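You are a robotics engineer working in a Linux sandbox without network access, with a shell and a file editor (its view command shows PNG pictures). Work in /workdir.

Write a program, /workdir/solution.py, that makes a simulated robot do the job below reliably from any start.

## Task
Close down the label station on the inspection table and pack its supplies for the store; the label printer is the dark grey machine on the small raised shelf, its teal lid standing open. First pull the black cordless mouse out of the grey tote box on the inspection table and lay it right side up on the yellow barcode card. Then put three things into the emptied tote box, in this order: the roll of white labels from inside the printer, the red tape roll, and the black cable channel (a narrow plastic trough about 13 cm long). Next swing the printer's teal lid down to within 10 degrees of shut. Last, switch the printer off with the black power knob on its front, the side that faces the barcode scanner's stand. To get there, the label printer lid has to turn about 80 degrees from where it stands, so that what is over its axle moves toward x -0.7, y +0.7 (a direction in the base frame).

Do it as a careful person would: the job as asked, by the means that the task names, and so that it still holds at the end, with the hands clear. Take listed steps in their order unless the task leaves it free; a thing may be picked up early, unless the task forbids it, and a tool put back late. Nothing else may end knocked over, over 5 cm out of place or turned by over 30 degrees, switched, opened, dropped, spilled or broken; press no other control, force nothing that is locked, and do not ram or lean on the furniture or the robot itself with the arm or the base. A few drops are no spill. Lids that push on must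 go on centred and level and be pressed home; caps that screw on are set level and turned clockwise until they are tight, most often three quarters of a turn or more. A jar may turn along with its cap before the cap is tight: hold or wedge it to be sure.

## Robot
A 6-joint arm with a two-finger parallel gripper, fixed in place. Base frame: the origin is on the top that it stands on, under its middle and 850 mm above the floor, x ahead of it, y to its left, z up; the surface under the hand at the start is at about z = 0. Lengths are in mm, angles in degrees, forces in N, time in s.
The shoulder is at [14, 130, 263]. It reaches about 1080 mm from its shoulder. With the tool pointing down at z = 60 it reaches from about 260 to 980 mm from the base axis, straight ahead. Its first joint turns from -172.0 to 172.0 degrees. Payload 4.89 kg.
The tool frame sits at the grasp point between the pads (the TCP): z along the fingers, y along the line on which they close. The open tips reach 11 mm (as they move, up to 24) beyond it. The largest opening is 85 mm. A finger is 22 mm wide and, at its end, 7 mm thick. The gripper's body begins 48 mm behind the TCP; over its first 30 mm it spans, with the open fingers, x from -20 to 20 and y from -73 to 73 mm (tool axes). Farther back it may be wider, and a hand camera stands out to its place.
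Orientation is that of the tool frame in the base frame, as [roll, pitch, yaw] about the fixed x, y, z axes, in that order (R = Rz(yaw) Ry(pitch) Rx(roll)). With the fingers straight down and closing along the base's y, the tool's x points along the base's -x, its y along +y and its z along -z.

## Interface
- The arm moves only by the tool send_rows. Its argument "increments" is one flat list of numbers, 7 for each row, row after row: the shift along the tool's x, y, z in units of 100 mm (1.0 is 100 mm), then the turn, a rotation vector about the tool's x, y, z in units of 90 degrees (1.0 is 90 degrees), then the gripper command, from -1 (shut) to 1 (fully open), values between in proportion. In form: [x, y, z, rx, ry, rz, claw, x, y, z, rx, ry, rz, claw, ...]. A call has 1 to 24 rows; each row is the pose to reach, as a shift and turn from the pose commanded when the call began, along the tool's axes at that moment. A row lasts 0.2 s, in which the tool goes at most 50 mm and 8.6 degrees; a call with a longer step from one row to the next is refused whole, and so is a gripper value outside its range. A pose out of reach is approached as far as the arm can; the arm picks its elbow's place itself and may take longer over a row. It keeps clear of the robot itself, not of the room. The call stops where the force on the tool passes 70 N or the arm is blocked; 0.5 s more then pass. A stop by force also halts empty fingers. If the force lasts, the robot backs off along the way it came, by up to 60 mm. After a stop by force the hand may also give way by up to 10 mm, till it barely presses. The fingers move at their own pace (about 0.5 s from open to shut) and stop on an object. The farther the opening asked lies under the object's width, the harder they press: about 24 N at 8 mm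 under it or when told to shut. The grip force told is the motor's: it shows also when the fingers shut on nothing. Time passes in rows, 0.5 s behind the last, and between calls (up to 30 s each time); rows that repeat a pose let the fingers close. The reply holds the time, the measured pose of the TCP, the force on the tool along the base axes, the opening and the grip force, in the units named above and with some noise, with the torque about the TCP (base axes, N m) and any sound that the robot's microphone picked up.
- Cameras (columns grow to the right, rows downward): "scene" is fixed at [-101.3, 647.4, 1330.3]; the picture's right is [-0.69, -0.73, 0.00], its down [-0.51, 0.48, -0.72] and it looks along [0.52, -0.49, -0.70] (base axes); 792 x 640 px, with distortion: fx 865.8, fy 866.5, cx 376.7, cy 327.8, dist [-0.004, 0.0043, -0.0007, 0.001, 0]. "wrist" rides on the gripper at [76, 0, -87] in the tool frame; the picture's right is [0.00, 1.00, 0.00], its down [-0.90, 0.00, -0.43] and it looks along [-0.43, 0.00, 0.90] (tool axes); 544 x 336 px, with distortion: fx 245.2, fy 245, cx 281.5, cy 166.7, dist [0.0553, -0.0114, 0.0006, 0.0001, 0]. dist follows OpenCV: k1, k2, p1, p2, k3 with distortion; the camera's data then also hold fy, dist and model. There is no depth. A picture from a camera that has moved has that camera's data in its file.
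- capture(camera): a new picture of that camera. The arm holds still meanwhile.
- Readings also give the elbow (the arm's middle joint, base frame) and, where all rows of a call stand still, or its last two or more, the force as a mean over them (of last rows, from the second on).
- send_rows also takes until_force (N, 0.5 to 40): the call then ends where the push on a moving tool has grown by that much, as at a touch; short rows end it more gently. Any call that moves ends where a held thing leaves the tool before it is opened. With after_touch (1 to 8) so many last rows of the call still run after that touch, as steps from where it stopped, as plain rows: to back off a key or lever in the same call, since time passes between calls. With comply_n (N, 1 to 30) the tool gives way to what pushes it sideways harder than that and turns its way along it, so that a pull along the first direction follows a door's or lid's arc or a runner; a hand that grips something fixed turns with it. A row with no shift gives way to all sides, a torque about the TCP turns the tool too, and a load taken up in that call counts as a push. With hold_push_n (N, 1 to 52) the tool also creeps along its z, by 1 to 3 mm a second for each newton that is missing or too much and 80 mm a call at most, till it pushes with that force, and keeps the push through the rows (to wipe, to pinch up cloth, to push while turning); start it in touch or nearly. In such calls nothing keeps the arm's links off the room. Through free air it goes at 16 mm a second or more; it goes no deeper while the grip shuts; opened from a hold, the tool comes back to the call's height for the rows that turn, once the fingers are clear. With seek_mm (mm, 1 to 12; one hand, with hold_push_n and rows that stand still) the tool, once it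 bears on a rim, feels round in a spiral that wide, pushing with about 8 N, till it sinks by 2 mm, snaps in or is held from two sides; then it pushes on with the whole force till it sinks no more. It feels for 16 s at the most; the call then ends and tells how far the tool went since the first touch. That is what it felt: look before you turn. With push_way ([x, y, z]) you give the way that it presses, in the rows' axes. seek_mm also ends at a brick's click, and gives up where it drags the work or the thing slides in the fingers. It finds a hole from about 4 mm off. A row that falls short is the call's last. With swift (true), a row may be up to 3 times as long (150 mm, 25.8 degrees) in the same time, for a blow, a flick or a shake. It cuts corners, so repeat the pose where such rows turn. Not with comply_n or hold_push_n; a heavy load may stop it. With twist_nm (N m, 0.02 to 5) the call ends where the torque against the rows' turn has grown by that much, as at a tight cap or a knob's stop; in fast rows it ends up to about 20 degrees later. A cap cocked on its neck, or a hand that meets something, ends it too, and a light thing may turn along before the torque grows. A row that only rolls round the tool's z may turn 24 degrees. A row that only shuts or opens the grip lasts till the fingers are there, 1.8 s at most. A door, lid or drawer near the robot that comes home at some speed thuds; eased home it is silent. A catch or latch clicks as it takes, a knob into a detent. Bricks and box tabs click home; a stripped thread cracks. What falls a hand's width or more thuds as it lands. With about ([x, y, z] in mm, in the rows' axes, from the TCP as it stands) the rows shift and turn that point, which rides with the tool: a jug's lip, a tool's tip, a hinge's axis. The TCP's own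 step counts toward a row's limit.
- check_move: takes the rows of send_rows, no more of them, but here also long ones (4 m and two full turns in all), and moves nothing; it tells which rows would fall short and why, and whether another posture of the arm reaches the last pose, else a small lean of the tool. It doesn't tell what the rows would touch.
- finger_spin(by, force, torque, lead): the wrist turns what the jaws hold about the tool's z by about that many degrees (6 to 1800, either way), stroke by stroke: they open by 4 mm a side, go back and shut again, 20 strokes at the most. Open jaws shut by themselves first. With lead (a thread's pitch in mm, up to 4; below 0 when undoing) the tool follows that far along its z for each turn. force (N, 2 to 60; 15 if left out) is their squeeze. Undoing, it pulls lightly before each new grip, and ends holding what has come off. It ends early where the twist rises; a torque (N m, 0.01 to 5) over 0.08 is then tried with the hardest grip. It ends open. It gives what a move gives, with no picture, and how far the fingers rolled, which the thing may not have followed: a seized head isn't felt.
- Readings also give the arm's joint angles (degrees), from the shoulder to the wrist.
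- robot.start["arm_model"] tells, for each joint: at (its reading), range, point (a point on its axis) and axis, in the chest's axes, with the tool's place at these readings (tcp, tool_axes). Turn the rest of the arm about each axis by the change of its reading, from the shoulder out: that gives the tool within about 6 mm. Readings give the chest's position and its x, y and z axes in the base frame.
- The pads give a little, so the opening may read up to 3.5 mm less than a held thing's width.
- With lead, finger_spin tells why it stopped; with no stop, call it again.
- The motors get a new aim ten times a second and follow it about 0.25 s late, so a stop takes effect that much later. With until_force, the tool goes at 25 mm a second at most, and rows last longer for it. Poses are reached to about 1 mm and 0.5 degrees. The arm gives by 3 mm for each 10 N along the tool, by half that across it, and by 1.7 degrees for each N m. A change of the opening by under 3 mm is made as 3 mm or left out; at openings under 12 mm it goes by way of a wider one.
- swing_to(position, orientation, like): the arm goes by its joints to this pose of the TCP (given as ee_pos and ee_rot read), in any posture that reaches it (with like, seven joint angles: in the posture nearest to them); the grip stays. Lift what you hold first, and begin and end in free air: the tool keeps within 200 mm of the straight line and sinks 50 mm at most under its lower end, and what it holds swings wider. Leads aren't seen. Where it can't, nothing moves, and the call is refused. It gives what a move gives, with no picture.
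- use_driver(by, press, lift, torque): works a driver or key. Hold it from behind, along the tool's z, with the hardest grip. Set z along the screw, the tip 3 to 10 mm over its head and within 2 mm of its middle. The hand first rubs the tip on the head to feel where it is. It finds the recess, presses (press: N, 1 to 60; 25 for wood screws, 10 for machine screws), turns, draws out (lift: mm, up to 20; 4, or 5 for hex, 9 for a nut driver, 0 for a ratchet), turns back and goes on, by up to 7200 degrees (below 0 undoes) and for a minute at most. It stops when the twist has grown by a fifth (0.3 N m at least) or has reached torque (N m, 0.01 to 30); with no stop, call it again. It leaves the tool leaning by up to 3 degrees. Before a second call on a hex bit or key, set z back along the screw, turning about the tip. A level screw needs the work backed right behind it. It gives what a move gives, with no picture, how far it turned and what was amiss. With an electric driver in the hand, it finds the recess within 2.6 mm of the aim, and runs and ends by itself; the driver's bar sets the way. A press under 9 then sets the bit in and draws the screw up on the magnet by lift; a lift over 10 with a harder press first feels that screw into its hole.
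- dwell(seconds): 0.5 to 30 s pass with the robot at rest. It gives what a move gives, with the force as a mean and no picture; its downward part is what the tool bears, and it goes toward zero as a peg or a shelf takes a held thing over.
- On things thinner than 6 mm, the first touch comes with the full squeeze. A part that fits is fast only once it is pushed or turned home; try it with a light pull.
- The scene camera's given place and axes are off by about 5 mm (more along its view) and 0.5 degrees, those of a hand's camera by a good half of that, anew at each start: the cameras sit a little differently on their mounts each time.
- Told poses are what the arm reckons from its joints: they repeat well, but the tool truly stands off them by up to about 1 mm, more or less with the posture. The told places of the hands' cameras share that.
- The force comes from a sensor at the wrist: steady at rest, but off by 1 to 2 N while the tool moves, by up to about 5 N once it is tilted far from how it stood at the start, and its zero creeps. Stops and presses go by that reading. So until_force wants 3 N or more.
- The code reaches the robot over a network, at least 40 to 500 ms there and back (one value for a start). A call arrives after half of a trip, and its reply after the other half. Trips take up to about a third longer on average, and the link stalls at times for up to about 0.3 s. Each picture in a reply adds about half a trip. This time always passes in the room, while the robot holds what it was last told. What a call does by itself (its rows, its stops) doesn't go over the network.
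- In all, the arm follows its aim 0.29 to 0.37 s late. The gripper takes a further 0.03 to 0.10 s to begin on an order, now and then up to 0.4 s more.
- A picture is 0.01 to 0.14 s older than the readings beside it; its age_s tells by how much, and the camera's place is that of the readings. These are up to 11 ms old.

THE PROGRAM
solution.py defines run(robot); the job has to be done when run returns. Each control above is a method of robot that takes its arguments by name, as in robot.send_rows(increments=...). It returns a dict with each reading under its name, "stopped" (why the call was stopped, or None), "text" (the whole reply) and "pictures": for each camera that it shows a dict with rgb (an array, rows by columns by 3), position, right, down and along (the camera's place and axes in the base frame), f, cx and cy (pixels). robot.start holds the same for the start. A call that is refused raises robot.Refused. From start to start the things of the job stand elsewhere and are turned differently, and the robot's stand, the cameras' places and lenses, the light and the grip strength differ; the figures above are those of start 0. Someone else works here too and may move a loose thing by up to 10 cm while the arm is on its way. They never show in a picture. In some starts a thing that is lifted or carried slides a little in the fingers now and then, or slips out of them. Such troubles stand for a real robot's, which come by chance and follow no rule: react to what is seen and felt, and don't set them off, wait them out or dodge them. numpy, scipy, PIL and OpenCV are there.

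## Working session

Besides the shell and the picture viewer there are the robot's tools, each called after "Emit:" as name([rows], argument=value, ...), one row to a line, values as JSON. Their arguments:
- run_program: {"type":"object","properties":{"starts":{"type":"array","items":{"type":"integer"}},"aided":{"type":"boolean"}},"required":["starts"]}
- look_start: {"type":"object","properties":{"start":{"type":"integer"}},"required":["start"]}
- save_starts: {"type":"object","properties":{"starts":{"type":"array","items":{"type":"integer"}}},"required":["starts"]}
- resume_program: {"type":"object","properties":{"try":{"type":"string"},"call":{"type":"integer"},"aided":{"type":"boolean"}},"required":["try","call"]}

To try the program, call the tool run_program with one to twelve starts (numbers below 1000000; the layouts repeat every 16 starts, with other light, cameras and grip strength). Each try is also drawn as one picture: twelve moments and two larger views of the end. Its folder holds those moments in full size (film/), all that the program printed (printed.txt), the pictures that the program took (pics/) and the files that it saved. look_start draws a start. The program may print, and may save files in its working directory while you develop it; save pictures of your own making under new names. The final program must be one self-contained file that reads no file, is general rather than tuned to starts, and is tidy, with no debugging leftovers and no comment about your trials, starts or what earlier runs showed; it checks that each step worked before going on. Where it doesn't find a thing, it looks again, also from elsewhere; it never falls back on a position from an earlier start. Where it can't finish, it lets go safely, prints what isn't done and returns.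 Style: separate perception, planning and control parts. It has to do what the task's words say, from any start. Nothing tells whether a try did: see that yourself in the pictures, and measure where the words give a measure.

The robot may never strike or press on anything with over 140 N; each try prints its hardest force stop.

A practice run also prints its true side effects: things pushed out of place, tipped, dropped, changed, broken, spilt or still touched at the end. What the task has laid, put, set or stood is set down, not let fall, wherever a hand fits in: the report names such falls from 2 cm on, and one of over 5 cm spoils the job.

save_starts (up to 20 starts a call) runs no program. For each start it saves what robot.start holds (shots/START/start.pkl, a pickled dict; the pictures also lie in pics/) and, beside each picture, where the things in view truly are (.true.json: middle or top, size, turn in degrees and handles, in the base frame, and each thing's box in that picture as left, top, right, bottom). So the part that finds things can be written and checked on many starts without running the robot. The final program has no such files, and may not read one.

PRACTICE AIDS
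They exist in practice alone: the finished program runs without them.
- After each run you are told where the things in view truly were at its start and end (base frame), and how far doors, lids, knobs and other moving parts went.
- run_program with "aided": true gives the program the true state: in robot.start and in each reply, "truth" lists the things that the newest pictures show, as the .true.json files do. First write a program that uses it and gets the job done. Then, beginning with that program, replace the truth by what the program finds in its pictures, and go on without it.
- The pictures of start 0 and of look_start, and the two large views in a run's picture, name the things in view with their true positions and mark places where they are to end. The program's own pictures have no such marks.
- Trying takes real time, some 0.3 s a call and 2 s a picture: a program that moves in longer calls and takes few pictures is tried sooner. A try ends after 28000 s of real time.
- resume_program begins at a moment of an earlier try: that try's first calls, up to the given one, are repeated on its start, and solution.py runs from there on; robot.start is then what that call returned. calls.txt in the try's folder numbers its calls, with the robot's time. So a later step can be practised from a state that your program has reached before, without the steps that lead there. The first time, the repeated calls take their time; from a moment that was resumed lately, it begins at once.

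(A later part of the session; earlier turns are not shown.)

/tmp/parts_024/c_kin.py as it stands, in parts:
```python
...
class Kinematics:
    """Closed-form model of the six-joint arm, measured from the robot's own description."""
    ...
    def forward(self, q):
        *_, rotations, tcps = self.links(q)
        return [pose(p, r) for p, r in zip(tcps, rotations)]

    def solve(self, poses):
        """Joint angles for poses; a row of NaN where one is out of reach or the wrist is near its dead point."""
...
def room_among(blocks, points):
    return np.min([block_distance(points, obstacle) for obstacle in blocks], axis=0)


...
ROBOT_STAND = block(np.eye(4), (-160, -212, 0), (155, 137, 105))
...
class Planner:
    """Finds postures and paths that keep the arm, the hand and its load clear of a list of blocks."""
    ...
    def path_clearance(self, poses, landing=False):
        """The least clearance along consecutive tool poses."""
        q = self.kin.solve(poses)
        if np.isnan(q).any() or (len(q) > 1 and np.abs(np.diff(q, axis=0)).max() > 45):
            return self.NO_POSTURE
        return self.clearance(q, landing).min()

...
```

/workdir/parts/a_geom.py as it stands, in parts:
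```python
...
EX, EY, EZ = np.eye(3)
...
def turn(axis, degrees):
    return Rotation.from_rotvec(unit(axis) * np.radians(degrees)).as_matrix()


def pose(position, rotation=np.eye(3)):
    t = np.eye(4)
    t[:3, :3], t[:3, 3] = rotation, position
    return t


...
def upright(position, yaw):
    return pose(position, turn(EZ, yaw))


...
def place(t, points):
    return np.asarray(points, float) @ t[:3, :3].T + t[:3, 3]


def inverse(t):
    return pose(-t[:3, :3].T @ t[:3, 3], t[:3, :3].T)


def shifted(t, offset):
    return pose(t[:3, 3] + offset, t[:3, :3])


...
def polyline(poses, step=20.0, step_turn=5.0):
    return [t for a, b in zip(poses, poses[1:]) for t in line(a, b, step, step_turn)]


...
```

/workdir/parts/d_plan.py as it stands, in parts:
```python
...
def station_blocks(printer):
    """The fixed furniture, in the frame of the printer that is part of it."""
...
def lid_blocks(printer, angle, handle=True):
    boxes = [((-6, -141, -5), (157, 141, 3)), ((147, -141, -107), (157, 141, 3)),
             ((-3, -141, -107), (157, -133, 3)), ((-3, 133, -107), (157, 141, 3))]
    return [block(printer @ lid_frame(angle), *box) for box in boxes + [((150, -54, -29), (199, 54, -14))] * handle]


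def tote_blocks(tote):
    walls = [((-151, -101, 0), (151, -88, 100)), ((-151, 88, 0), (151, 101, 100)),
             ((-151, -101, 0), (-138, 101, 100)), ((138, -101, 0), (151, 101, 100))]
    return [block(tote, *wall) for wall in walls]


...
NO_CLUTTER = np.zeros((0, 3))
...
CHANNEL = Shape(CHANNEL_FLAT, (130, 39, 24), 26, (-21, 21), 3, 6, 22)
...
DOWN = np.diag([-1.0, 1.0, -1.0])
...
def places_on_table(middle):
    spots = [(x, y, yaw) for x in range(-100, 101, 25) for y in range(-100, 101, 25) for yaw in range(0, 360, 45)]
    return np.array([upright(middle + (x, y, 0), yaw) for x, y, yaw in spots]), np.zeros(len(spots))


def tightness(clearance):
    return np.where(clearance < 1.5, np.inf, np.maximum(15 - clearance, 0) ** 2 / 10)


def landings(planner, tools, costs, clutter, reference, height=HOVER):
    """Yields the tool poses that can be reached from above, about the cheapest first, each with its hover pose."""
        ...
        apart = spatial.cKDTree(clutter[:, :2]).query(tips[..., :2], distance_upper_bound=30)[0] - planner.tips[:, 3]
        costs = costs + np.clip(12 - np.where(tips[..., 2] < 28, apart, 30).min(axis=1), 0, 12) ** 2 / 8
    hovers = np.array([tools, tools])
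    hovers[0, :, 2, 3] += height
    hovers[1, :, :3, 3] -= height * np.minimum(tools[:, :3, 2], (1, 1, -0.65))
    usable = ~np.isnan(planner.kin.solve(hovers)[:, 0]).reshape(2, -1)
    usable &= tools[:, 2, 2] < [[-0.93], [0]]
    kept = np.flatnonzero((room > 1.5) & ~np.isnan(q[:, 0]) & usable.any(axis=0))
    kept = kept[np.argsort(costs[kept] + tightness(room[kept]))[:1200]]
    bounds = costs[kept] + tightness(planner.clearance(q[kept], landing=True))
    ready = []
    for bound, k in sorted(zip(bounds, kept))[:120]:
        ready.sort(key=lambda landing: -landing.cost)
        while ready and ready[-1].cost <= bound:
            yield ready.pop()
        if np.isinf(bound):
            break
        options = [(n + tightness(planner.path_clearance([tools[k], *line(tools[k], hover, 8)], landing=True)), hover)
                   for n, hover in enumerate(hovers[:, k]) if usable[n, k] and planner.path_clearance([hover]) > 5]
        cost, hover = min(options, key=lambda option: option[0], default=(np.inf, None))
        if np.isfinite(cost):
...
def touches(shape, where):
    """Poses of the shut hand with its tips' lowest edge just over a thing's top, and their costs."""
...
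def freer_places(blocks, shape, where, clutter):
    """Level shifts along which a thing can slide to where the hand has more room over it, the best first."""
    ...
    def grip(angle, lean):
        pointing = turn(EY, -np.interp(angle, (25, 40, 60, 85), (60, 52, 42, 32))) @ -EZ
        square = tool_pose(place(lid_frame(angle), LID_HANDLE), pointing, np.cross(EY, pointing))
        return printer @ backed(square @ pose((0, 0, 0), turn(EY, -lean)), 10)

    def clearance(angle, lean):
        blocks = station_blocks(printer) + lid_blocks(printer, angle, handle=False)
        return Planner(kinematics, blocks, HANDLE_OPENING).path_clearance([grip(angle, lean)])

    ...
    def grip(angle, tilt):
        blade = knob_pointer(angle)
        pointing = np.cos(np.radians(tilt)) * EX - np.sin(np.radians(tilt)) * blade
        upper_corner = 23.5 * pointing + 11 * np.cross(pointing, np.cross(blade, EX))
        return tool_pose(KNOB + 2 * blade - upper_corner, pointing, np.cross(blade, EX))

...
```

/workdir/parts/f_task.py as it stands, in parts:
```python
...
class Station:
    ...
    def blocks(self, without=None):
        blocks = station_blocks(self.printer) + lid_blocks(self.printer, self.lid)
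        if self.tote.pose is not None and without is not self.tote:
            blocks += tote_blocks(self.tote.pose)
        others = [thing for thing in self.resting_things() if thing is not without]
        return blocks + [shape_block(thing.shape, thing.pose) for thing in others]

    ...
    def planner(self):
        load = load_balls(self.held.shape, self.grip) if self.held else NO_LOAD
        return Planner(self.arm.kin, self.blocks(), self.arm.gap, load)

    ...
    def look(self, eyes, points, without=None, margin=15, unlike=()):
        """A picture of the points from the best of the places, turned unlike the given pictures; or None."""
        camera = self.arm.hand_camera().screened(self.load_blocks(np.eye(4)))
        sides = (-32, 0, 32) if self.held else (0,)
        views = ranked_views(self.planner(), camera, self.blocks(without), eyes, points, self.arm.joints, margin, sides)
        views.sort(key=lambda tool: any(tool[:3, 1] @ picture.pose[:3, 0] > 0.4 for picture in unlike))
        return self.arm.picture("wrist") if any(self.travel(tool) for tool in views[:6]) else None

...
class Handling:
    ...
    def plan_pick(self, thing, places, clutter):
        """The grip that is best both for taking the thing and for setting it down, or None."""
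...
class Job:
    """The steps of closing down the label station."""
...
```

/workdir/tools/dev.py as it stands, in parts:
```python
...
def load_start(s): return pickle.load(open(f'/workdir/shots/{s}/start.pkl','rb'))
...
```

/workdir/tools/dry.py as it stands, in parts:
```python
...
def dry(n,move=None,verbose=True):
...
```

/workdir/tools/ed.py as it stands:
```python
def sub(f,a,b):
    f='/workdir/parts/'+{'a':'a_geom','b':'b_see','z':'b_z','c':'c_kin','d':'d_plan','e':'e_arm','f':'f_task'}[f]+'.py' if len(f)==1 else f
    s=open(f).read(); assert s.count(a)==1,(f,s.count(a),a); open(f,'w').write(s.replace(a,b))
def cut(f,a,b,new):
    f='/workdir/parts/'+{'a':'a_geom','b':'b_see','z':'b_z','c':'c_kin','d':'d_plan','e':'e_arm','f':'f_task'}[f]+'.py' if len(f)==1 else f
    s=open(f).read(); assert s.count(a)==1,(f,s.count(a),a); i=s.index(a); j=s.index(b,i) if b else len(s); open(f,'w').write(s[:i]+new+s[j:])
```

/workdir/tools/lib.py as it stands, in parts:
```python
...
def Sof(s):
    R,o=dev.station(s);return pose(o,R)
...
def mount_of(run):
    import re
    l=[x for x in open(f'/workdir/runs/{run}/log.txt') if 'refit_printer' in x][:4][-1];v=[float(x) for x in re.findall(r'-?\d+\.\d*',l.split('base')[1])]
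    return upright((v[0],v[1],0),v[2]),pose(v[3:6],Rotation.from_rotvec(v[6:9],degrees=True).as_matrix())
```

View /workdir/runs/028_start140/film.png

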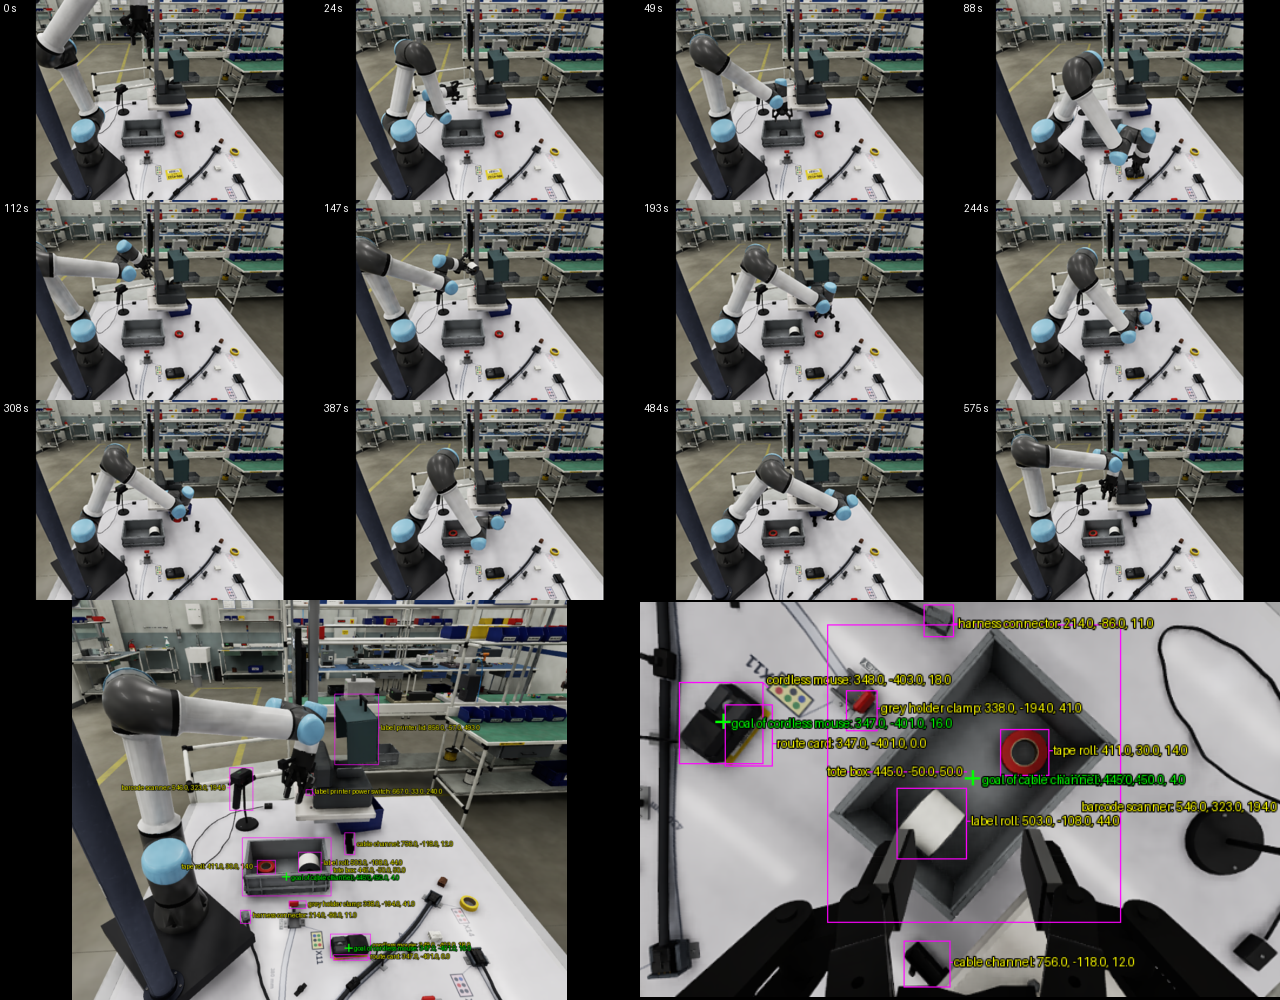

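```bash
cd /workdir && cat parts/c_kin.py; cat tools/lib.py
```

```text
# ======================================================================================
# Planning: the arm's kinematics and shape, the room, and free paths
# ======================================================================================

class Kinematics:
    """Closed-form model of the six-joint arm, measured from the robot's own description."""

    def __init__(self, start):
        model = start["arm_model"]
        joints = [0, 1, 3, 4, 5, 6]
        chest = np.array(start["chest position"])
        points = np.array(model["point"])[joints] + chest
        self.limits = np.array(model["range"])[joints] + [4, -4]
        self.limits[2, 0], self.limits[4] = 14, (18, 157)
        self.origin = points[0]
        self.upper_side = np.linalg.norm(points[1] - points[0])
        side = (points[1] - points[0]) / self.upper_side
        self.fore_side, self.wrist_side = (points[[2, 4]] - points[0]) @ side
        flat = points - np.outer((points - points[0]) @ side, side)
        self.upper, self.fore = np.linalg.norm(np.diff(flat[1:4], axis=0), axis=1)
        along, tcp = -np.array(model["axis"][5]), np.array(model["tcp"]) + chest
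        self.offset = (tcp - points[4]) @ along
        self.hand = np.linalg.norm(tcp - points[4] - self.offset * along)

    def links(self, q):
        """For rows of joint angles: side axis, elbow, wrist, wrist axis, tool rotation and TCP."""
        q = np.radians(np.atleast_2d(q)).T[..., None]
        out = np.cos(q[0]) * EX + np.sin(q[0]) * EY
        side = np.cross(EZ, out)
        elbow = self.origin + self.upper * (np.sin(q[1]) * out + np.cos(q[1]) * EZ)
        wrist = elbow + self.fore * (np.sin(q[1] + q[2]) * out + np.cos(q[1] + q[2]) * EZ)
        pitch = q[1] + q[2] - q[3]
        axis = np.cos(pitch) * out - np.sin(pitch) * EZ
        z = -np.sin(q[4]) * (np.sin(pitch) * out + np.cos(pitch) * EZ) + np.cos(q[4]) * side
        x = -np.cos(q[5]) * axis - np.sin(q[5]) * np.cross(z, axis)
        tcp = wrist + self.wrist_side * side + self.offset * axis + self.hand * z
        return side, elbow, wrist, axis, np.stack([x, np.cross(z, x), z], axis=-1), tcp

    def forward(self, q):
        *_, rotations, tcps = self.links(q)
        return [pose(p, r) for p, r in zip(tcps, rotations)]

    def solve(self, poses):
        """Joint angles for poses; a row of NaN where one is out of reach or the wrist is near its dead point."""
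        t = np.asarray(poses).reshape(-1, 4, 4)
        x, z = t[:, :3, 0], t[:, :3, 2]
        centre = t[:, :3, 3] - self.hand * z - self.origin
        with np.errstate(invalid="ignore", divide="ignore"):
            q1 = np.arctan2(centre[:, 1], centre[:, 0]) - np.arcsin(self.wrist_side / np.hypot(*centre[:, :2].T))
            out = np.outer(np.cos(q1), EX) + np.outer(np.sin(q1), EY)
            q5 = np.arccos(np.sum(z * np.cross(EZ, out), axis=1))
            pitch = np.arctan2(-np.sum(z * out, axis=1), -z[:, 2])
            axis = np.cos(pitch)[:, None] * out - np.outer(np.sin(pitch), EZ)
            q6 = np.arctan2(-np.sum(x * np.cross(z, axis), axis=1), -np.sum(x * axis, axis=1))
            wrist = centre - self.offset * axis
            r, h = np.sum(wrist * out, axis=1), wrist[:, 2]
            q3 = np.arccos((r * r + h * h - self.upper ** 2 - self.fore ** 2) / (2 * self.upper * self.fore))
            q2 = np.arctan2(r, h) - np.arctan2(self.fore * np.sin(q3), self.upper + self.fore * np.cos(q3))
        q = np.degrees(np.column_stack([q1, q2, q3, q2 + q3 - pitch, q5, q6]))
        q[~self.allowed(q)] = np.nan
        return q

    def allowed(self, q):
        return np.all((q >= self.limits[:, 0]) & (q <= self.limits[:, 1]), axis=1)

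    def arm_balls(self, q):
        """Centres (postures x balls x 3) and radii of balls that cover the arm's links."""
        side, elbow, wrist, axis, rotation, tcp = self.links(q)
        balls = [(self.origin + s * (elbow - self.origin) + self.upper_side * side, 52)
                 for s in np.linspace(0.15, 0.9, 7)]
        balls += [(elbow + s * side, 68) for s in (10, 70, 130, 160)]
        balls += [(elbow + s * (wrist - elbow) + self.fore_side * side, 62) for s in np.linspace(0.15, 0.9, 8)]
        balls += [(wrist + s * side, radius) for s, radius in ((-20, 44), (5, 66), (30, 44), (60, 44), (90, 44))]
        balls += [(wrist + self.wrist_side * side + s * axis, 45) for s in (-22, 5, 35, 65)]
        balls += [(tcp - s * rotation[:, :, 2], 43) for s in (268, 245, 220, 195, 172)]
        return np.stack([b[0] for b in balls], axis=1), np.array([b[1] for b in balls], float)


def tip_reach(gap):
    """How far the finger tips stand beyond the TCP at an opening."""
    return 11 + 13 * np.sqrt(max(0.0, 1 - gap / 85))


def body_balls(gap):
    """Balls (x, y, z, radius in the tool frame) that cover the gripper and its camera, up to the fingers."""
    balls = [(0, 0, -150, 41), (0, 0, -128, 41), (0, 0, -108, 40), (0, 0, -78, 27), (55, 0, -113, 11), (83, 0, -97, 21)]
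    balls += [(-46, y, z, 13) for y in (-10, 10) for z in (-112, -97, -83)]
    half, tip = gap / 2, tip_reach(gap)
    for s in (-1, 1):
        balls += [(0, s * (half + 18), tip - 46, 15), (0, s * (0.5 * half + 8), -56, 21)]
        for x in (-5, 5):
            balls += [(x, s * (0.7 * half + 34), tip - 66, 13), (x, s * (0.35 * half + 49), -76, 14)]
    return np.array(balls, float)


def finger_balls(gap):
    half, tip = gap / 2, tip_reach(gap)
    return np.array([(x, s * (half + 3.5), tip - 4, 4.5) for s in (-1, 1) for x in (-7, 0, 7)]
                    + [(x, s * (half + 7), tip - back, 7.5) for s in (-1, 1) for x in (-4, 4) for back in (13, 23, 33)])


def moved_balls(t, balls):
    return np.c_[place(t, balls[:, :3]), balls[:, 3]]


def block(frame, low, high, rounding=0.0):
    """An obstacle: the pose of a box's middle, its half sizes and the radius of its edges."""
    low, high = np.array(low, float), np.array(high, float)
    return frame @ pose((low + high) / 2), (high - low) / 2 - rounding, rounding


def block_distance(points, obstacle):
    frame, half, rounding = obstacle
    beyond = np.abs(frame[:3, :3].T @ np.reshape(points - frame[:3, 3], (-1, 3)).T) - half[:, None]
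    distance = np.linalg.norm(np.maximum(beyond, 0), axis=0) + np.minimum(beyond.max(axis=0), 0)
    return distance.reshape(np.shape(points)[:-1]) - rounding


def room_among(blocks, points):
    return np.min([block_distance(points, obstacle) for obstacle in blocks], axis=0)


ROBOT_MAST = block(np.eye(4), (-150, -215, 0), (-25, -105, 960))
ROBOT_STAND = block(np.eye(4), (-160, -212, 0), (155, 137, 105))
ROBOT_TRUNK = block(np.eye(4), (-15, -75, 0), (135, 75, 335))
NO_LOAD = np.zeros((0, 4))


class Planner:
    """Finds postures and paths that keep the arm, the hand and its load clear of a list of blocks."""

    TRAVEL_CLEARANCE, TRAVEL_FLOOR = 22.0, 60.0
    NO_POSTURE = -1000.0

    def __init__(self, kinematics, blocks, gap, load=NO_LOAD, landing_floor=20.0):
        self.kin, self.blocks, self.landing_floor = kinematics, blocks, landing_floor
        self.tips = np.vstack([finger_balls(gap), load])
        self.hand = np.vstack([body_balls(gap), self.tips])

    def clearance(self, q, landing=False):
        """For rows of joint angles: the least distance to anything. Fingers that are landing may near the table."""
        q = np.atleast_2d(q)
        valid = self.kin.allowed(q)
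        result = np.full(len(q), self.NO_POSTURE)
        if not valid.any():
            return result
        *_, rotation, tcp = self.kin.links(q[valid])
        arm, arm_radii = self.kin.arm_balls(q[valid])
        centres = np.concatenate([arm, tcp[:, None] + self.hand[:, :3] @ rotation.transpose(0, 2, 1)], axis=1)
        radii = np.r_[arm_radii, self.hand[:, 3]]
        heights = centres[..., 2] - radii
        heights = heights[:, :-len(self.tips)] - self.landing_floor if landing else heights - self.TRAVEL_FLOOR
        least = heights.min(axis=1)
        for obstacle, first in [(b, 0) for b in self.blocks] + [(ROBOT_MAST, 0), (ROBOT_STAND, 7), (ROBOT_TRUNK, 17)]:
            least = np.minimum(least, (block_distance(centres[:, first:], obstacle) - radii[first:]).min(axis=1))
        for links, first, allowance in ((slice(0, 7), 19, 0), (slice(11, 19), 36, 25)):
            apart = np.linalg.norm(centres[:, links, None] - centres[:, None, first:], axis=3)
            least = np.minimum(least, (apart - radii[links, None] - radii[first:]).min(axis=(1, 2)) + allowance)
        result[valid] = least
        return result

    def path_clearance(self, poses, landing=False):
        """The least clearance along consecutive tool poses."""
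        q = self.kin.solve(poses)
        if np.isnan(q).any() or (len(q) > 1 and np.abs(np.diff(q, axis=0)).max() > 45):
            return self.NO_POSTURE
        return self.clearance(q, landing).min()

    @staticmethod
    def between(a, b, step=1.5):
        n = int(np.abs((b - a) * [1, 1, 0.8, 0.5, 0.5, 0.3]).max() / step) + 2
        return np.linspace(a, b, n)

    def route(self, start, goal):
        """Joint angles along a free way from start to goal, or None."""
        ends = np.array([start, goal])
        slack = np.minimum(self.clearance(ends) - 1, self.TRAVEL_CLEARANCE)
        if slack[1] < -5:
            return None

        def free(a, b):
            q = self.between(a, b)
            away = np.abs((q[:, None] - ends) * [1, 1, 0.8, 0.5, 0.5, 0.3]).max(axis=2)
            needed = np.minimum(slack + 1.5 * np.maximum(away - 3, 0), self.TRAVEL_CLEARANCE).min(axis=1)
            return np.all(self.clearance(q) >= needed)

        corners = self._corners(start, goal, free)
        if corners is None:
            return None
        return np.concatenate([self.between(a, b, 0.5)[1:] for a, b in zip(corners, corners[1:])])

    def _corners(self, start, goal, free):
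        if free(start, goal):
            return [start, goal]
        a, b = self.kin.forward([start, goal])
        for back, rise in ((0, 60), (60, 30), (0, 130), (120, 60), (0, 220)):
            qa, qb = self.kin.solve([shifted(backed(t, back), rise * EZ) for t in (a, b)])
            for way in ([start, qa, goal], [start, qb, goal], [start, qa, qb, goal]):
                if not np.isnan(way).any() and all(free(p, q) for p, q in zip(way, way[1:])):
                    return way
        way = self._search(start, goal, free)
        if way is not None:
            for _ in range(3):
                way = self._shortened([q for p, r in zip(way, way[1:]) for q in (p, (p + r) / 2)] + [goal], free)
        return way

    def _search(self, start, goal, free):
        """Two random trees grow toward each other in joint space."""
        random = np.random.default_rng(0)
        trees = [([start], [-1]), ([goal], [-1])]
        spread = np.array([30, 35, 35, 45, 35, 45])
        low = np.maximum(np.minimum(start, goal) - spread, self.kin.limits[:, 0])
        high = np.minimum(np.maximum(start, goal) + spread, self.kin.limits[:, 1])

        def extend(tree, target, stride):
            nodes, parents = tree
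            parent = int(np.argmin(np.linalg.norm(np.array(nodes) - target, axis=1)))
            step = target - nodes[parent]
            new = nodes[parent] + step * min(1, stride / max(np.linalg.norm(step), 1e-6))
            if not free(nodes[parent], new):
                return False
            nodes.append(new)
            parents.append(parent)
            return True

        def branch(tree):
            (nodes, parents), way, k = tree, [], len(tree[0]) - 1
            while k >= 0:
                way.append(nodes[k])
                k = parents[k]
            return way

        for k in range(2500):
            this, other = trees[k % 2], trees[1 - k % 2]
            if extend(this, random.uniform(low, high), random.uniform(8, 35)):
                if extend(other, this[0][-1], np.inf):
                    return branch(trees[0])[::-1] + branch(trees[1])[1:]
        return None

    @staticmethod
    def _shortened(way, free):
        short, k = [way[0]], 0
        while k < len(way) - 1:
            k = next((j for j in range(len(way) - 1, k + 1, -1) if free(way[k], way[j])), k + 1)
            short.append(way[k])
        return short


def joint_distance(q, reference):
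    return np.nan_to_num(np.abs(q - reference) @ [1, 1, 1, 0.5, 0.5, 0.4])


import sys,glob,json,os;sys.path.insert(0,'/workdir/tools')
import dev,numpy as np,cv2
for f in sorted(glob.glob('/workdir/parts/[a-z]_*.py')): exec(compile(open(f).read(),f,'exec'),globals())
def Sof(s):
    R,o=dev.station(s);return pose(o,R)
def tool_of(d):
    # tool pose from told wrist camera
    R=Rotation.from_matrix(np.column_stack([d['right'],d['down'],d['along']])).as_matrix()
    a=np.radians(25.5);C=pose((76,0,-87),np.column_stack([EY,[-np.cos(a),0,-np.sin(a)],[-np.sin(a),0,np.cos(a)]]))
    return pose(d['position'],R)@inverse(C)
def wpic(path,gap=85,mount=np.eye(4)):
    d=dev.loadpic(path);b=moved_balls(tool_of(d),np.vstack([body_balls(gap),finger_balls(gap)]));p=Picture(d,Camera.told_pose(d)@mount,b);p.rgb=d['rgb'];p.path=path;return p
def draw(p,items,sc=2,gamma=.6):
    im=cv2.resize((255*(p.rgb/255.)**gamma).astype(np.uint8),None,fx=sc,fy=sc,interpolation=cv2.INTER_CUBIC)
    for edges,colour,T in items:
        m=match_edges(p,edges,colour,T,2)
        for uv,o,s,px in zip(p.project(m.point),m.offset,m.strength,m.pixel):
            cv2.circle(im,tuple((((uv+.5)*sc-.5)*16).astype(int).tolist()),20,(0,255,0) if s>.3 and abs(o)<1.5+1.2*px else (255,0,255),-1,cv2.LINE_AA,4)
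    return im
def bundle(model,x0,sx,groups,colour='light',iters=(8,5,3,2,2,2),sm=(2.5,.3),sp=(.5,.05),fixed=None):
    """groups: list of (pictures, true pose); returns x, per group (pose error, mount)"""
    x=np.array(x0,float);n=len(x);G=len(groups);tot=np.zeros(n+9*G);T=[g[1].copy() for g in groups]
    spread=np.r_[sx,np.tile([sp[0],sp[0],np.radians(sp[1])]+[sm[0]]*3+[np.radians(sm[1])]*3,G)]
    for reach in iters:
        E=model(x);dE=[(model(x+1e-4*np.eye(n)[i]).point-E.point)/1e-4 for i in range(n)];J=[];r=[];W=[];PX=[]
        for g,(ps,_) in enumerate(groups):
            for p in ps:
                pts,ac,act=(v[0] for v in E.seen_from(p.eye,T[g][None]));sh=act&p.shows(pts);m=match_edges(p,E,colour,T[g],reach)
                j=np.zeros((sh.sum(),n+9*G))
                for i in range(n): j[:,i]=np.sum(dE[i][sh]@T[g][:3,:3].T*m.across,axis=1)
                o=n+9*g;j[:,o:o+3]=np.c_[m.across[:,:2],np.cross(m.point-T[g][:3,3],m.across)[:,2]]
                j[:,o+3:o+9]=-np.c_[m.across@p.pose[:3,:3],np.cross(m.point-p.eye,m.across)@p.pose[:3,:3]]
                J.append(j);r.append(m.offset);W.append(m.strength);PX.append(m.pixel)
        J,r,W,PX=map(np.concatenate,(J,r,W,PX));st=np.zeros(len(tot))
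        for _ in range(6):
            w=W/PX**2/(1+((r-J@st)/np.maximum(PX,reach/4))**2);H=(J.T*w)@J+np.diag(spread**-2.);st=np.linalg.solve(H,(J.T*w)@r-tot/spread**2)
        tot+=st;x+=st[:n]
        for g,(ps,_) in enumerate(groups):
            s=st[n+9*g:n+9*g+9];T[g]=shifted(swung(T[g][:3,3],EZ,np.degrees(s[2]))@T[g],(s[0],s[1],0));c=pose(s[3:6],Rotation.from_rotvec(s[6:]).as_matrix())
            for p in ps: p.pose=p.pose@c
    print('median px',np.median(abs(r/PX)).round(2),'x',x.round(1).tolist(),'sd',np.sqrt(np.diag(np.linalg.inv(H))[:n]).round(1).tolist())
    out=tot[n:].reshape(G,9).copy();out[:,[2,6,7,8]]=np.degrees(out[:,[2,6,7,8]]);return x,out,T
np.set_printoptions(suppress=True,linewidth=200,legacy='1.25')
def spic(s,path=None,start=None):
    st=start or dev.load_start(s);d=st['pictures']['scene'];kin=Kinematics(st);q=np.delete(st['joint angles'],2)
    c,r=kin.arm_balls(q);b=moved_balls(kin.forward(q)[0],body_balls(85));p=Picture(d,Camera.told_pose(d),np.vstack([np.c_[c[0],r],b]));p.rgb=d['rgb'];return p
def tpose(s,name):
    S=Sof(s)
    if name=='cable channel' and s%16==0: return S@upright((138,-123,0),-14)
    for c in('scene','wrist'):
        for t in json.load(open(f'/workdir/shots/{s%16}/pics/000_{c}.true.json'))['things']:
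            if t['name']==name:
                p=np.array(t.get('centre',t.get('top')),float)
                if name=='tape roll' and np.linalg.norm(place(inverse(S),p)[:2]-(356,-470))<20: continue
                p[2]=4 if name=='cordless mouse' else 0
                return upright(p,t['yaw']+90*(name=='cordless mouse'))
def err(T,U,period=180):
    e=inverse(U)@T;return f'({e[0,3]:.1f},{e[1,3]:.1f},{wrap(yaw_of(e),period) if period else 0:.1f})'

def picfile(run,n):
    calls=[int(l.split()[0]) for l in open(f'/workdir/runs/{run}/calls.txt') if 'capture' in l and l.split()[0].isdigit()]
    files=[f for f in sorted(glob.glob(f'/workdir/runs/{run}/pics/*.png')) if '/000_' not in f]
    return files[len(files)-len(calls)+calls.index(n)]
def RP(run,n,gap=85,mount=np.eye(4)): return wpic(picfile(run,n),gap,mount)
def mount_of(run):
    import re
    l=[x for x in open(f'/workdir/runs/{run}/log.txt') if 'refit_printer' in x][:4][-1];v=[float(x) for x in re.findall(r'-?\d+\.\d*',l.split('base')[1])]
    return upright((v[0],v[1],0),v[2]),pose(v[3:6],Rotation.from_rotvec(v[6:9],degrees=True).as_matrix())
```

```bash
cd /workdir && cat > /tmp/d1.py <<'EOF'
import sys;sys.path.insert(0,'/workdir/tools')
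from lib import *
S,m=mount_of('028_start140');st=dev.load_start(12);kin=Kinematics(st)
print('robot in printer frame',place(inverse(S),(0,0,0)).round())
tote=S@pose((-260,-285,0));blocks=station_blocks(S)+lid_blocks(S,85)+tote_blocks(tote)
where=S@upright((8,-116,0),83);shape=CHANNEL
pl=Planner(kin,blocks,0,landing_floor=0)
T,c=touches(shape,where);q=kin.solve(T);cl=pl.clearance(q,landing=True)
tilt=np.degrees(np.arccos(-T[:,2,2])).round()
for t in np.unique(tilt):
    k=np.flatnonzero(tilt==t);b=k[np.argmax(cl[k])];print(t,len(k),(cl[k]>1.5).sum(),cl[b].round(1),(inverse(S)@T[b])[:3,3].round(),(inverse(S)@T[b])[:3,2].round(2),q[b].round())
ref=kin.solve(S@pose((-14,-266,158),turn(EZ,90)@turn(EY,-40)@DOWN))[0]
L=list(islice(landings(pl,T,c,NO_CLUTTER,np.nan_to_num(ref),100),60));print(len(L))
shifts=freer_places(pl.blocks+[ROBOT_STAND],shape,where,NO_CLUTTER);print((shifts@S[:3,:3]).round())
down=-(shape.dip+6)*EZ
for l in L[:10]:
    print(round(l.cost,1),(inverse(S)@l.tool)[:3,3].round(),(inverse(S)@l.tool)[:3,2].round(2),[round(pl.path_clearance(polyline([shifted(l.tool,s) for s in (0,down,down+sh,sh)]+[shifted(l.hover,sh)],10),landing=True)) for sh in shifts])
EOF
python /tmp/d1.py
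```

```text
robot in printer frame [-610. -564.    0.]
0.0 55 0 -49.0 [   2. -168.   54.] [ 0.  0. -1.] [-25.  42.  94. 136.  90. -63.]
12.0 1440 0 -23.3 [   2. -168.   54.] [ 0.03  0.21 -0.98] [ -29.   41.  100.  145.   79. -156.]
24.0 1440 0 -9.5 [  -0. -168.   57.] [-0.25  0.32 -0.91] [ -32.   44.   90.  123.   68. -148.]
34.0 1440 13 5.5 [   7. -172.   56.] [-0.08  0.55 -0.83] [-37.  43. 102. 144.  56. -30.]
42.0 1440 51 20.4 [   9. -174.   56.] [-0.09  0.66 -0.74] [-40.  44. 102. 144.  48. -34.]
48.0 1440 91 31.4 [   9. -177.   55.] [-0.1   0.74 -0.67] [-42.  46. 103. 143.  42. -37.]
54.0 1440 104 38.8 [  -3. -181.   53.] [-0.11  0.8  -0.59] [ -44.   47.  105.  142.   37. -161.]
60.0 1440 188 41.5 [   8. -181.   53.] [-0.34  0.8  -0.5 ] [-44.  51.  90. 108.  36.  21.]/tmp/d1.py:9: RuntimeWarning: invalid value encountered in arccos
  tilt=np.degrees(np.arccos(-T[:,2,2])).round()
Traceback (most recent call last):
  File "/tmp/d1.py", line 11, in <module>
    k=np.flatnonzero(tilt==t);b=k[np.argmax(cl[k])];print(t,len(k),(cl[k]>1.5).sum(),cl[b].round(1),(inverse(S)@T[b])[:3,3].round(),(inverse(S)@T[b])[:3,2].round(2),q[b].round())
                                  ~~~~~~~~~^^^^^^^
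ValueError: attempt to get argmax of an empty sequence
```

```bash
cd /workdir && sed -i 's/np.arccos(-T\[:,2,2\])/np.arccos(np.minimum(1,-T[:,2,2]))/' /tmp/d1.py && python /tmp/d1.py | tail -22
```

```text
robot in printer frame [-610. -564.    0.]
0.0 60 0 -49.0 [   2. -168.   54.] [ 0.  0. -1.] [-25.  42.  94. 136.  90. -63.]
12.0 1440 0 -23.3 [   2. -168.   54.] [ 0.03  0.21 -0.98] [ -29.   41.  100.  145.   79. -156.]
24.0 1440 0 -9.5 [  -0. -168.   57.] [-0.25  0.32 -0.91] [ -32.   44.   90.  123.   68. -148.]
34.0 1440 13 5.5 [   7. -172.   56.] [-0.08  0.55 -0.83] [-37.  43. 102. 144.  56. -30.]
42.0 1440 51 20.4 [   9. -174.   56.] [-0.09  0.66 -0.74] [-40.  44. 102. 144.  48. -34.]
48.0 1440 91 31.4 [   9. -177.   55.] [-0.1   0.74 -0.67] [-42.  46. 103. 143.  42. -37.]
54.0 1440 104 38.8 [  -3. -181.   53.] [-0.11  0.8  -0.59] [ -44.   47.  105.  142.   37. -161.]
60.0 1440 188 41.5 [   8. -181.   53.] [-0.34  0.8  -0.5 ] [-44.  51.  90. 108.  36.  21.]
0
[[  -0. -135.    0.]
 [  35. -130.    0.]
 [ -35. -130.    0.]
 [ 135.   -0.    0.]
 [  67. -117.    0.]
 [ 130.  -35.    0.]
 [ -68. -117.    0.]
 [  -0. -105.    0.]]
```

```bash
cd /workdir && python - <<'EOF'
import sys; sys.path.insert(0,'tools')
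from ed import *
sub('d', """    kept = kept[np.argsort(costs[kept] + tightness(room[kept]))[:1200]]
    bounds = costs[kept] + tightness(planner.clearance(q[kept], landing=True))
    ready = []
    for bound, k in sorted(zip(bounds, kept))[:120]:
""", """    kept, bounds, ready = kept[np.argsort(costs[kept] + tightness(room[kept]))], np.zeros(0), []
    while np.isfinite(bounds).sum() < 60 and len(bounds) < len(kept):
        batch = kept[len(bounds):][:1200]
        bounds = np.r_[bounds, costs[batch] + tightness(planner.clearance(q[batch], landing=True))]
    for bound, k in sorted(zip(bounds, kept))[:120]:
""")
EOF
python /tmp/d1.py | tail -11
cat > /tmp/cov.py <<'EOF'
import sys,time;sys.path.insert(0,'/workdir/tools')
from lib import *
lay=int(sys.argv[1]);name=sys.argv[2]
S=Sof(lay);st=dev.load_start(lay);kin=Kinematics(st)
class R: start=st
job=Job(R());s=job.station;s.printer=S;s.tote.pose=S@pose((-260,-285,0));h=job.handling
s.card.pose=S@upright((0,-480,0),30)
th=getattr(s,name);shape=th.shape
ref=kin.solve(S@pose((-14,-266,258),turn(EZ,0)@DOWN))[0]
def slide(where):
    pl=Planner(kin,s.blocks(th),0,landing_floor=0);down=-(shape.dip+6)*EZ
    shifts=freer_places(pl.blocks+[ROBOT_STAND],shape,where,NO_CLUTTER)
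    for l in islice(landings(pl,*touches(shape,where),NO_CLUTTER,s.arm.joints,100),60):
        for sh in shifts:
            way=[shifted(l.tool,x) for x in (0,down,down+sh,sh)]+[shifted(l.hover,sh)]
            if pl.path_clearance(polyline(way,10),landing=True)>3: return True
    return False
print('robot',place(inverse(S),(0,0,0)).round())
places=lambda: places_on_table(place(S,(100,-400,0)))
for yaw in ([0,45,90,135] if shape.look.period else [0]):
  print('yaw',yaw)
  for v in (-20,-60,-100,-140,-180):
    row=''
    for u in range(-300,161,65):
        th.pose=S@upright((u,v,0),yaw)
        pts=place(th.pose,shape.look.edges.point)
        if room_among(s.blocks(th),pts).min()<0: row+=' #';continue
        row+=' '+('P' if h.plan_pick(th,places,NO_CLUTTER) else 's' if shape.dip is not None and slide(th.pose) else '.')
    print(f'{v:5d}',row,flush=True)
EOF
(timeout 560 python /tmp/cov.py 12 channel > /tmp/cov_c.txt 2>&1 &) ; timeout 560 python /tmp/cov.py 12 tape; timeout 300 python /tmp/cov.py 12 roll; cat /tmp/cov_c.txt
```

```text
 [  -0. -105.    0.]]
4.9 [   6. -155.   56.] [-0.1   0.74 -0.67] [17, 17, 17, 17, 17, 17, -1, 17]
5.0 [   3. -155.   56.] [ 0.09  0.74 -0.67] [17, 17, 3, 16, 17, 17, -27, 17]
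5.1 [   3. -175.   55.] [-0.09  0.66 -0.74] [23, 23, 21, 23, 23, 23, -12, 23]
5.1 [   6. -159.   53.] [-0.11  0.8  -0.59] [-6, -6, -6, -6, -6, -6, -7, -6]
5.1 [   1. -174.   57.] [ 0.08  0.66 -0.74] [22, 22, 9, 22, 22, 22, -20, 22]
5.2 [   1. -175.   55.] [ 0.08  0.66 -0.74] [23, 23, 5, 23, 23, 23, -20, 23]
5.2 [   3. -174.   57.] [-0.09  0.66 -0.74] [24, 24, 24, 24, 24, 24, -5, 24]
5.2 [   2. -174.   57.] [-0.09  0.66 -0.74] [22, 22, 22, 22, 22, 22, -10, 22]
5.2 [   5. -157.   55.] [-0.11  0.8  -0.59] [5, 5, 5, 5, 5, 5, -5, 5]
5.2 [   3. -158.   55.] [ 0.1   0.8  -0.59] [-4, -4, -4, -6, -4, -5, -20, -4]
robot [-610. -565.    0.]
yaw 0
  -20  P P . . # # # #
  -60  P P . . # # # #
 -100  P P . . s s P P
 -140  P P . s s s P P
 -180  # # # # P P P P
robot [-610. -565.    0.]
yaw 0
  -20  P . . . # # # #
  -60  P P . . . . . .
 -100  P P . . . . . .
 -140  . . . . . . . P
 -180  # # # # . . . P
yaw 45
  -20  P P . . # # # #
  -60  P P . . # # # #
 -100  P . . . . . . .
 -140  # # # # . . . P
 -180  # # # # . P P P
yaw 90
  -20  P . . . # # # #
  -60  P . . . # # # #
 -100  P . . . . . . P
 -140  P . . . . P P P
 -180  # # # # P P P P
yaw 135
  -20  P . . . # # # #
  -60  P . . . . # # #
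 -100  P . . . . . P P
 -140  # # # . . . P P
 -180  # # # # P P P P
robot [-610. -565.    0.]
yaw 0
  -20  P P s . # # # #
  -60  P P s . . s s s
 -100  P P s . . s s s
 -140  s s s s s s P P
 -180  # # # # s P P P
yaw 45
  -20  P P . . # # # #
  -60  P P . . # # # #
 -100  P s s . s s s s
 -140  # # # # s s s P
 -180  # # # # s P P P
yaw 90
  -20  P s . . # # # #
  -60  P s . . # # # #
```

```bash
cd /workdir && for r in runs/02[0-4]_* runs/028_*; do if grep -q SLIP $r/log.txt 2>/dev/null; then echo "$(basename $r): $(grep SLIP $r/log.txt | sed 's/.*SLIP //; s/ at / /' | tr '\n' ';') => $(grep -h "closed down\|Stopped" $r/printed.txt | cut -c1-70)"; fi; done; cat /tmp/cov_c.txt | tail -12
```

```text
022_start116: mouse (-82.9,-324.6,201.8|-106,t20); => 
023_start112: mouse (-259.8,-254.9,163.9|90,t10); => 
024_start130: mouse (-260.0,-282.5,63.1|-89,t10);mouse (-233.5,-281.1,63.1|-90,t10);mouse (-137.1,-389.3,187.9|-65,t26); => Stopped, as the mouse was not found. Not done: lay the mouse on the ca
024_start132: mouse (-262.0,-286.0,114.7|-90,t10);mouse (-110.6,-348.7,197.9|92,t19);label roll (-174.8,-287.9,208.8|1,t0); => The label station is closed down.
024_start133: mouse (-260.8,-282.3,162.6|-90,t10); => The label station is closed down.
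024_start137: label roll (-200.4,-90.4,479.9|0,t67); => Stopped, as the label roll was not found. Not done: put the label roll
024_start138: cable channel (-117.8,-299.3,177.3|71,t1);cable channel (-131.6,-306.0,168.2|86,t0); => The label station is closed down.
024_start139: label roll (-167.8,-269.7,439.6|2,t4); => The label station is closed down.
028_start140: red tape roll (-15.7,-281.8,118.7|90,t45);cable channel (-29.0,-286.1,331.7|60,t29); => Stopped, as the cable channel could not be brought to the tote box (th
028_start145: cable channel (124.7,-259.3,104.7|-61,t0); => The label station is closed down.
028_start147: cable channel (185.5,-249.2,160.0|-162,t0);cable channel (-100.8,-246.1,275.6|-78,t20); => The label station is closed down.
028_start149: red tape roll (-52.1,-241.7,281.5|137,t24);red tape roll (15.7,-222.0,113.9|-90,t20);cable channel (73.8,-237.5,401.3|-143,t12); => The label station is closed down.
028_start150: label roll (-175.5,-284.8,176.8|-0,t0); => The label station is closed down.
 -140  s s s s s s P P
 -180  # # # # s P P P
yaw 45
  -20  P P . . # # # #
  -60  P P . . # # # #
 -100  P s s . s s s s
 -140  # # # # s s s P
 -180  # # # # s P P P
yaw 90
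  -20  P s . . # # # #
  -60  P s . . # # # #
 -100  P s . s s s P P
```

```bash
cd /workdir && cat tools/dry.py tools/fake.py
```

```text
import sys,time;sys.path.insert(0,'/workdir/tools')
import lib
from lib import *
G=lib.__dict__
class Fake:
    class Refused(Exception): pass
    def __init__(s,n,move=None):
        s.start=dev.load_start(n);s.kin=Kinematics(s.start);s.r=dict(s.start);s.S=Sof(n);s.n=0;s.t=0
        s.at={'mouse':tpose(n,'cordless mouse'),'barcode card':tpose(n,'route card'),'red tape roll':tpose(n,'tape roll'),'cable channel':tpose(n,'cable channel'),'tote box':s.S@pose((-260,-285,0)),'label roll':s.S@CRADLE}
        if move: move(s)
        s.T=pose(s.r['ee_pos'],Rotation.from_euler('xyz',s.r['ee_rot'],degrees=True).as_matrix());s.held=None;s.lid=85;s.knob=45;s.out=[];s.least={}
    def send_rows(s,increments,until_force=None):
        T0=s.T;R=np.reshape(increments,(-1,7));s.n+=1;s.t+=.2*len(R)+.8;stop=None;st=s.job.station;Q=[]
        for r in R:
            T=T0@pose(r[:3]*100,Rotation.from_rotvec(r[3:6]*np.pi/2).as_matrix());d,a=separation(s.T,T);assert d<50 and a<8.6,(d,a)
            if s.held and until_force==5 and T[2,3]<s.rest: stop='touch';break
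            if until_force==15 and s.step=='lid' and s.r['finger_gap']==0 and place(inverse(s.S),T[:3,3])[2]<416: stop='touch';s.lid=0;break
            s.T=T;q=s.kin.solve(T)[0]
            if np.isnan(q).any(): s.out.append('UNREACH');continue
            Q.append(q)
        g=(R[-1,6]+1)*42.5;p=place(inverse(s.S),s.T[:3,3])
        if g<1 and not s.held:
            near=[t for t in(st.mouse,st.roll,st.tape,st.channel) if s.at[t.name] is not None and np.linalg.norm(s.at[t.name][:3,3]+t.shape.size[2]/2*EZ-s.T[:3,3])<45]
            if near: s.held=near[0]
        if g>1 and s.held: s.at[s.held.name]=None;s.pending=s.held;s.held=None
        if s.held: g=s.held.shape.width
        elif g<1 and np.linalg.norm(p-KNOB)<45: g=8.5;s.knob=-45
        if 19<g<21: s.lid=25
        s.r=dict(s.r,ee_pos=s.T[:3,3],ee_rot=Rotation.from_matrix(s.T[:3,:3]).as_euler('xyz',degrees=True),finger_gap=g,stopped=stop)
        if Q:
            s.r['joint angles']=np.insert(Q[-1],2,0)
            if st.printer is not None:
                c=Planner(s.kin,station_blocks(s.S)+tote_blocks(s.at['tote box'])+(lid_blocks(s.S,85) if s.step in('survey','mouse','roll','tape','channel') else []),g).clearance(np.array(Q),True).min();s.least[s.step]=min(s.least.get(s.step,99),round(c))
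        return s.r
    def capture(s,camera):
        s.n+=1;d=dict(s.start['pictures'][camera])
        if camera=='wrist': C=s.T@s.job.arm.told_mount;d.update(position=C[:3,3],right=C[:3,0],down=C[:3,1],along=C[:3,2])
        return dict(s.r,pictures={camera:d})
def dry(n,move=None,verbose=True):
    F=Fake(n,move);job=F.job=Job(F);st=job.station
    G['find_printer']=lambda p:(F.S,1);G['find_lid_angle']=lambda p,S:(F.lid,1);G['find_knob_angle']=lambda p,S:(F.knob,1);G['lamp_is_lit']=lambda p,S:F.knob>0
    G['support']=lambda m:1;G['find_clutter']=lambda *a:NO_CLUTTER
    st.refit_printer=lambda p:st.panel_pictures.append(p) if F.step=='survey' else None
    def sight(p,look,T,*a):
        P,_,act=(v[0] for v in look.edges.seen_from(p.eye,T[None]));return Sighting(T,look,1,(p.shows(P)&act).sum()/act.sum())
    G['sighting']=sight;G['stray_yellow']=lambda *a:0;G['find_roll_in_printer']=lambda p,S:F.at['label roll']
    def sightings(p,th,near=None):
        if F.at[th.name] is None: F.at[th.name]=th.pose
        return [sight(p.screened(st.screens(th)),th.shape.look,F.at[th.name])]
    st.sightings=sightings
    H=job.handling;pp=H.plan_pick;lf=H.landings_for;mv=st.move
    def plan(th,*a):
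        r=pp(th,*a);F.pick=f'{th.name[:5]} t{r[0].tilt} l{np.degrees(np.arcsin(r[1].tool[2,1])):.0f} c{r[1].cost:.0f}';return r
    H.plan_pick=plan
    def move(poses,*a,**k):
        if k.get('until_force')==5:
            F.rest=poses[0][2,3]+27;T=shifted(poses[0],28*EZ);tg=F.at['barcode card' if F.held is st.mouse else 'tote box']
            e=inverse(tg)@T@inverse(st.grip.tool);c=Planner(F.kin,st.blocks(),release_opening(F.held.shape),load_balls(st.held.shape,st.grip) if F.held is not st.roll else np.zeros((0,4))).path_clearance([T],True)
            F.out.append(f"{F.pick if F.held is not st.roll else 'roll'}>({e[0,3]:.0f},{e[1,3]:.0f},{yaw_of(e):.0f})c{c:.0f}")
        return mv(poses,*a,**k)
    st.move=move;t0=time.time()
    try:
        for F.step,f in(('survey',job.survey),('mouse',job.lay_mouse_on_card),('roll',lambda:job.pack(st.roll, 92)),('tape',lambda:job.pack(st.tape, -85)),('channel',lambda:job.pack(st.channel, -5)),('lid',job.shut_lid),('knob',job.switch_off),('end',job.withdraw)): f()
    except Failure as e: F.out.append(f'FAIL {F.step} {e}')
    print(n,' | '.join(F.out),list(F.least.values()),F.n,round(F.t),f'{time.time()-t0:.0f}s',flush=True)
if __name__=='__main__':
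    for n in sys.argv[1:]: dry(int(n))
import sys,pickle,numpy as np
sys.path.insert(0,'/workdir/tools')
from kin import *
class Fake:
    class Refused(Exception): pass
    def __init__(s,n):
        s.start=pickle.load(open(f'/workdir/shots/{n}/start.pkl','rb'));s.k=Kin(s.start);s.q=s.k.at.copy();s.T=s.k.T0.copy()
        import dev; s.start['truth']=list(dev.truth(n).values())
    def send_rows(s,increments,**kw):
        T0=s.T
        for r in np.reshape(increments,(-1,7)):
            D=np.eye(4);D[:3,3]=r[:3]*100;D[:3,:3]=Rot.from_rotvec(r[3:6]*np.pi/2).as_matrix();s.T=T0@D;q=s.k.ik(s.T,s.q)
            if q is None: print('UNREACH',s.T[:3,3].round())
            else:
                if (q<s.k.lim[:,0]).any() or (q>s.k.lim[:,1]).any(): print('LIMIT',np.degrees(q).round())
                s.q=q
        d=dict(s.start);d.update(ee_pos=s.T[:3,3],ee_rot=Rot.from_matrix(s.T[:3,:3]).as_euler('xyz',degrees=True));d['joint angles']=np.insert(np.degrees(s.q).round(1),2,0);d['text']='';return d
    def dwell(s,seconds): return s.start
    def capture(s,camera): return s.start
if __name__=='__main__':
    g={};exec(open('/workdir/solution.py').read(),g);g['run'](Fake(int(sys.argv[1])))
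```

```bash
cd /workdir && python - <<'EOF'
import re
s=open('tools/dry.py').read()
s=s.replace("    st.move=move;t0=time.time()\n","""    st.move=move;t0=time.time();F.carry=[];fj=job.arm.follow_joints
    def follow_joints(route,pace):
        if st.held:
            P=np.array([place(inverse(F.S),(T@inverse(st.grip.tool))[:3,3]) for T in F.kin.forward(route)]);F.carry.append(f'{st.held.name[0]}{P[:,2].max():.0f}/{P[:,2].mean():.0f}/{np.linalg.norm(np.diff(P,axis=0),axis=1).sum():.0f}')
        return fj(route,pace)
    job.arm.follow_joints=follow_joints
""").replace("    print(n,' | '.join(F.out),","    print(n,' '.join(F.carry) if os.environ.get('CARRY') and 'FAIL' not in F.out[-1] else ' | '.join(F.out),")
open('tools/dry.py','w').write(s)
EOF
(CARRY=1 timeout 560 python tools/dry.py 0 1 2 3 4 5 6 7 > /tmp/a0.txt 2>&1 &) ; CARRY=1 timeout 560 python tools/dry.py 8 9 10 11 12 13 14 15 > /tmp/a1.txt 2>&1; sleep 15; cat /tmp/a0.txt /tmp/a1.txt
```

```text
0 m219/174/324 m217/170/114 l559/407/654 r144/142/309 c534/345/1095 [24, 14, 6, 14, 12, 10, 13, 28] 128 324 27s
1 m218/172/298 m215/167/112 l461/387/525 r149/145/401 c241/222/580 [31, 14, 5, 14, 9, 10, 13, 36] 129 318 44s
2 m218/173/341 m214/171/115 l559/408/654 r157/150/302 c251/222/534 [18, 7, 6, 14, 8, 10, 13, 29] 129 315 53s
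3 m225/179/413 m222/173/124 l559/408/654 r146/141/332 c277/215/527 [23, 13, 6, 13, 6, 10, 13, 28] 128 314 33s
4 m225/182/385 m220/173/120 l559/413/652 r141/140/294 c235/214/541 [22, 14, 7, 14, 6, 10, 13, 25] 128 308 40s
5 m218/172/445 m214/168/113 l559/408/654 r572/345/1220 c295/223/706 [30, 14, 6, 12, 6, 10, 13, 26] 134 333 50s
6 m218/172/287 m215/171/109 l559/413/652 r147/142/331 c358/256/732 [28, 14, 7, 13, 10, 10, 13, 24] 129 318 24s
7 m218/173/405 m215/168/112 l673/446/862 r149/145/448 c325/219/729 [18, 14, 3, 14, 10, 10, 13, 38] 130 318 51s
8 m198/167/384 m197/162/130 l559/408/654 r223/196/569 c271/202/619 [25, 9, 6, 14, 11, 10, 13, 27] 130 330 37s
9 m219/174/264 m215/169/113 l559/410/653 r152/147/378 c159/151/366 [32, 9, 7, 14, 6, 10, 13, 29] 128 315 42s
10 m218/172/391 m215/171/112 l559/408/654 r216/175/562 c151/146/369 [23, 13, 6, 14, 10, 10, 13, 28] 132 320 60s
11 m219/173/240 m216/170/131 l673/446/862 r139/137/258 c243/210/580 [26, 11, 3, 14, 6, 10, 13, 39] 130 333 54s
12 m219/174/384 m217/170/112 l559/413/652 r157/150/359 c200/176/576 [22, 14, 7, 14, 15, 10, 13, 25] 129 325 50s
13 m219/177/371 m215/170/110 l559/413/652 r147/142/328 c296/226/844 [23, 14, 7, 13, 12, 10, 13, 25] 127 317 28s
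14 m225/182/437 m220/174/120 l559/408/654 r151/145/391 c245/203/552 [23, 14, 6, 13, 10, 10, 13, 27] 128 319 44s
15 m218/174/317 m215/167/113 l559/413/652 r155/149/349 c242/210/612 [22, 14, 7, 14, 15, 10, 13, 24] 128 310 26s
```

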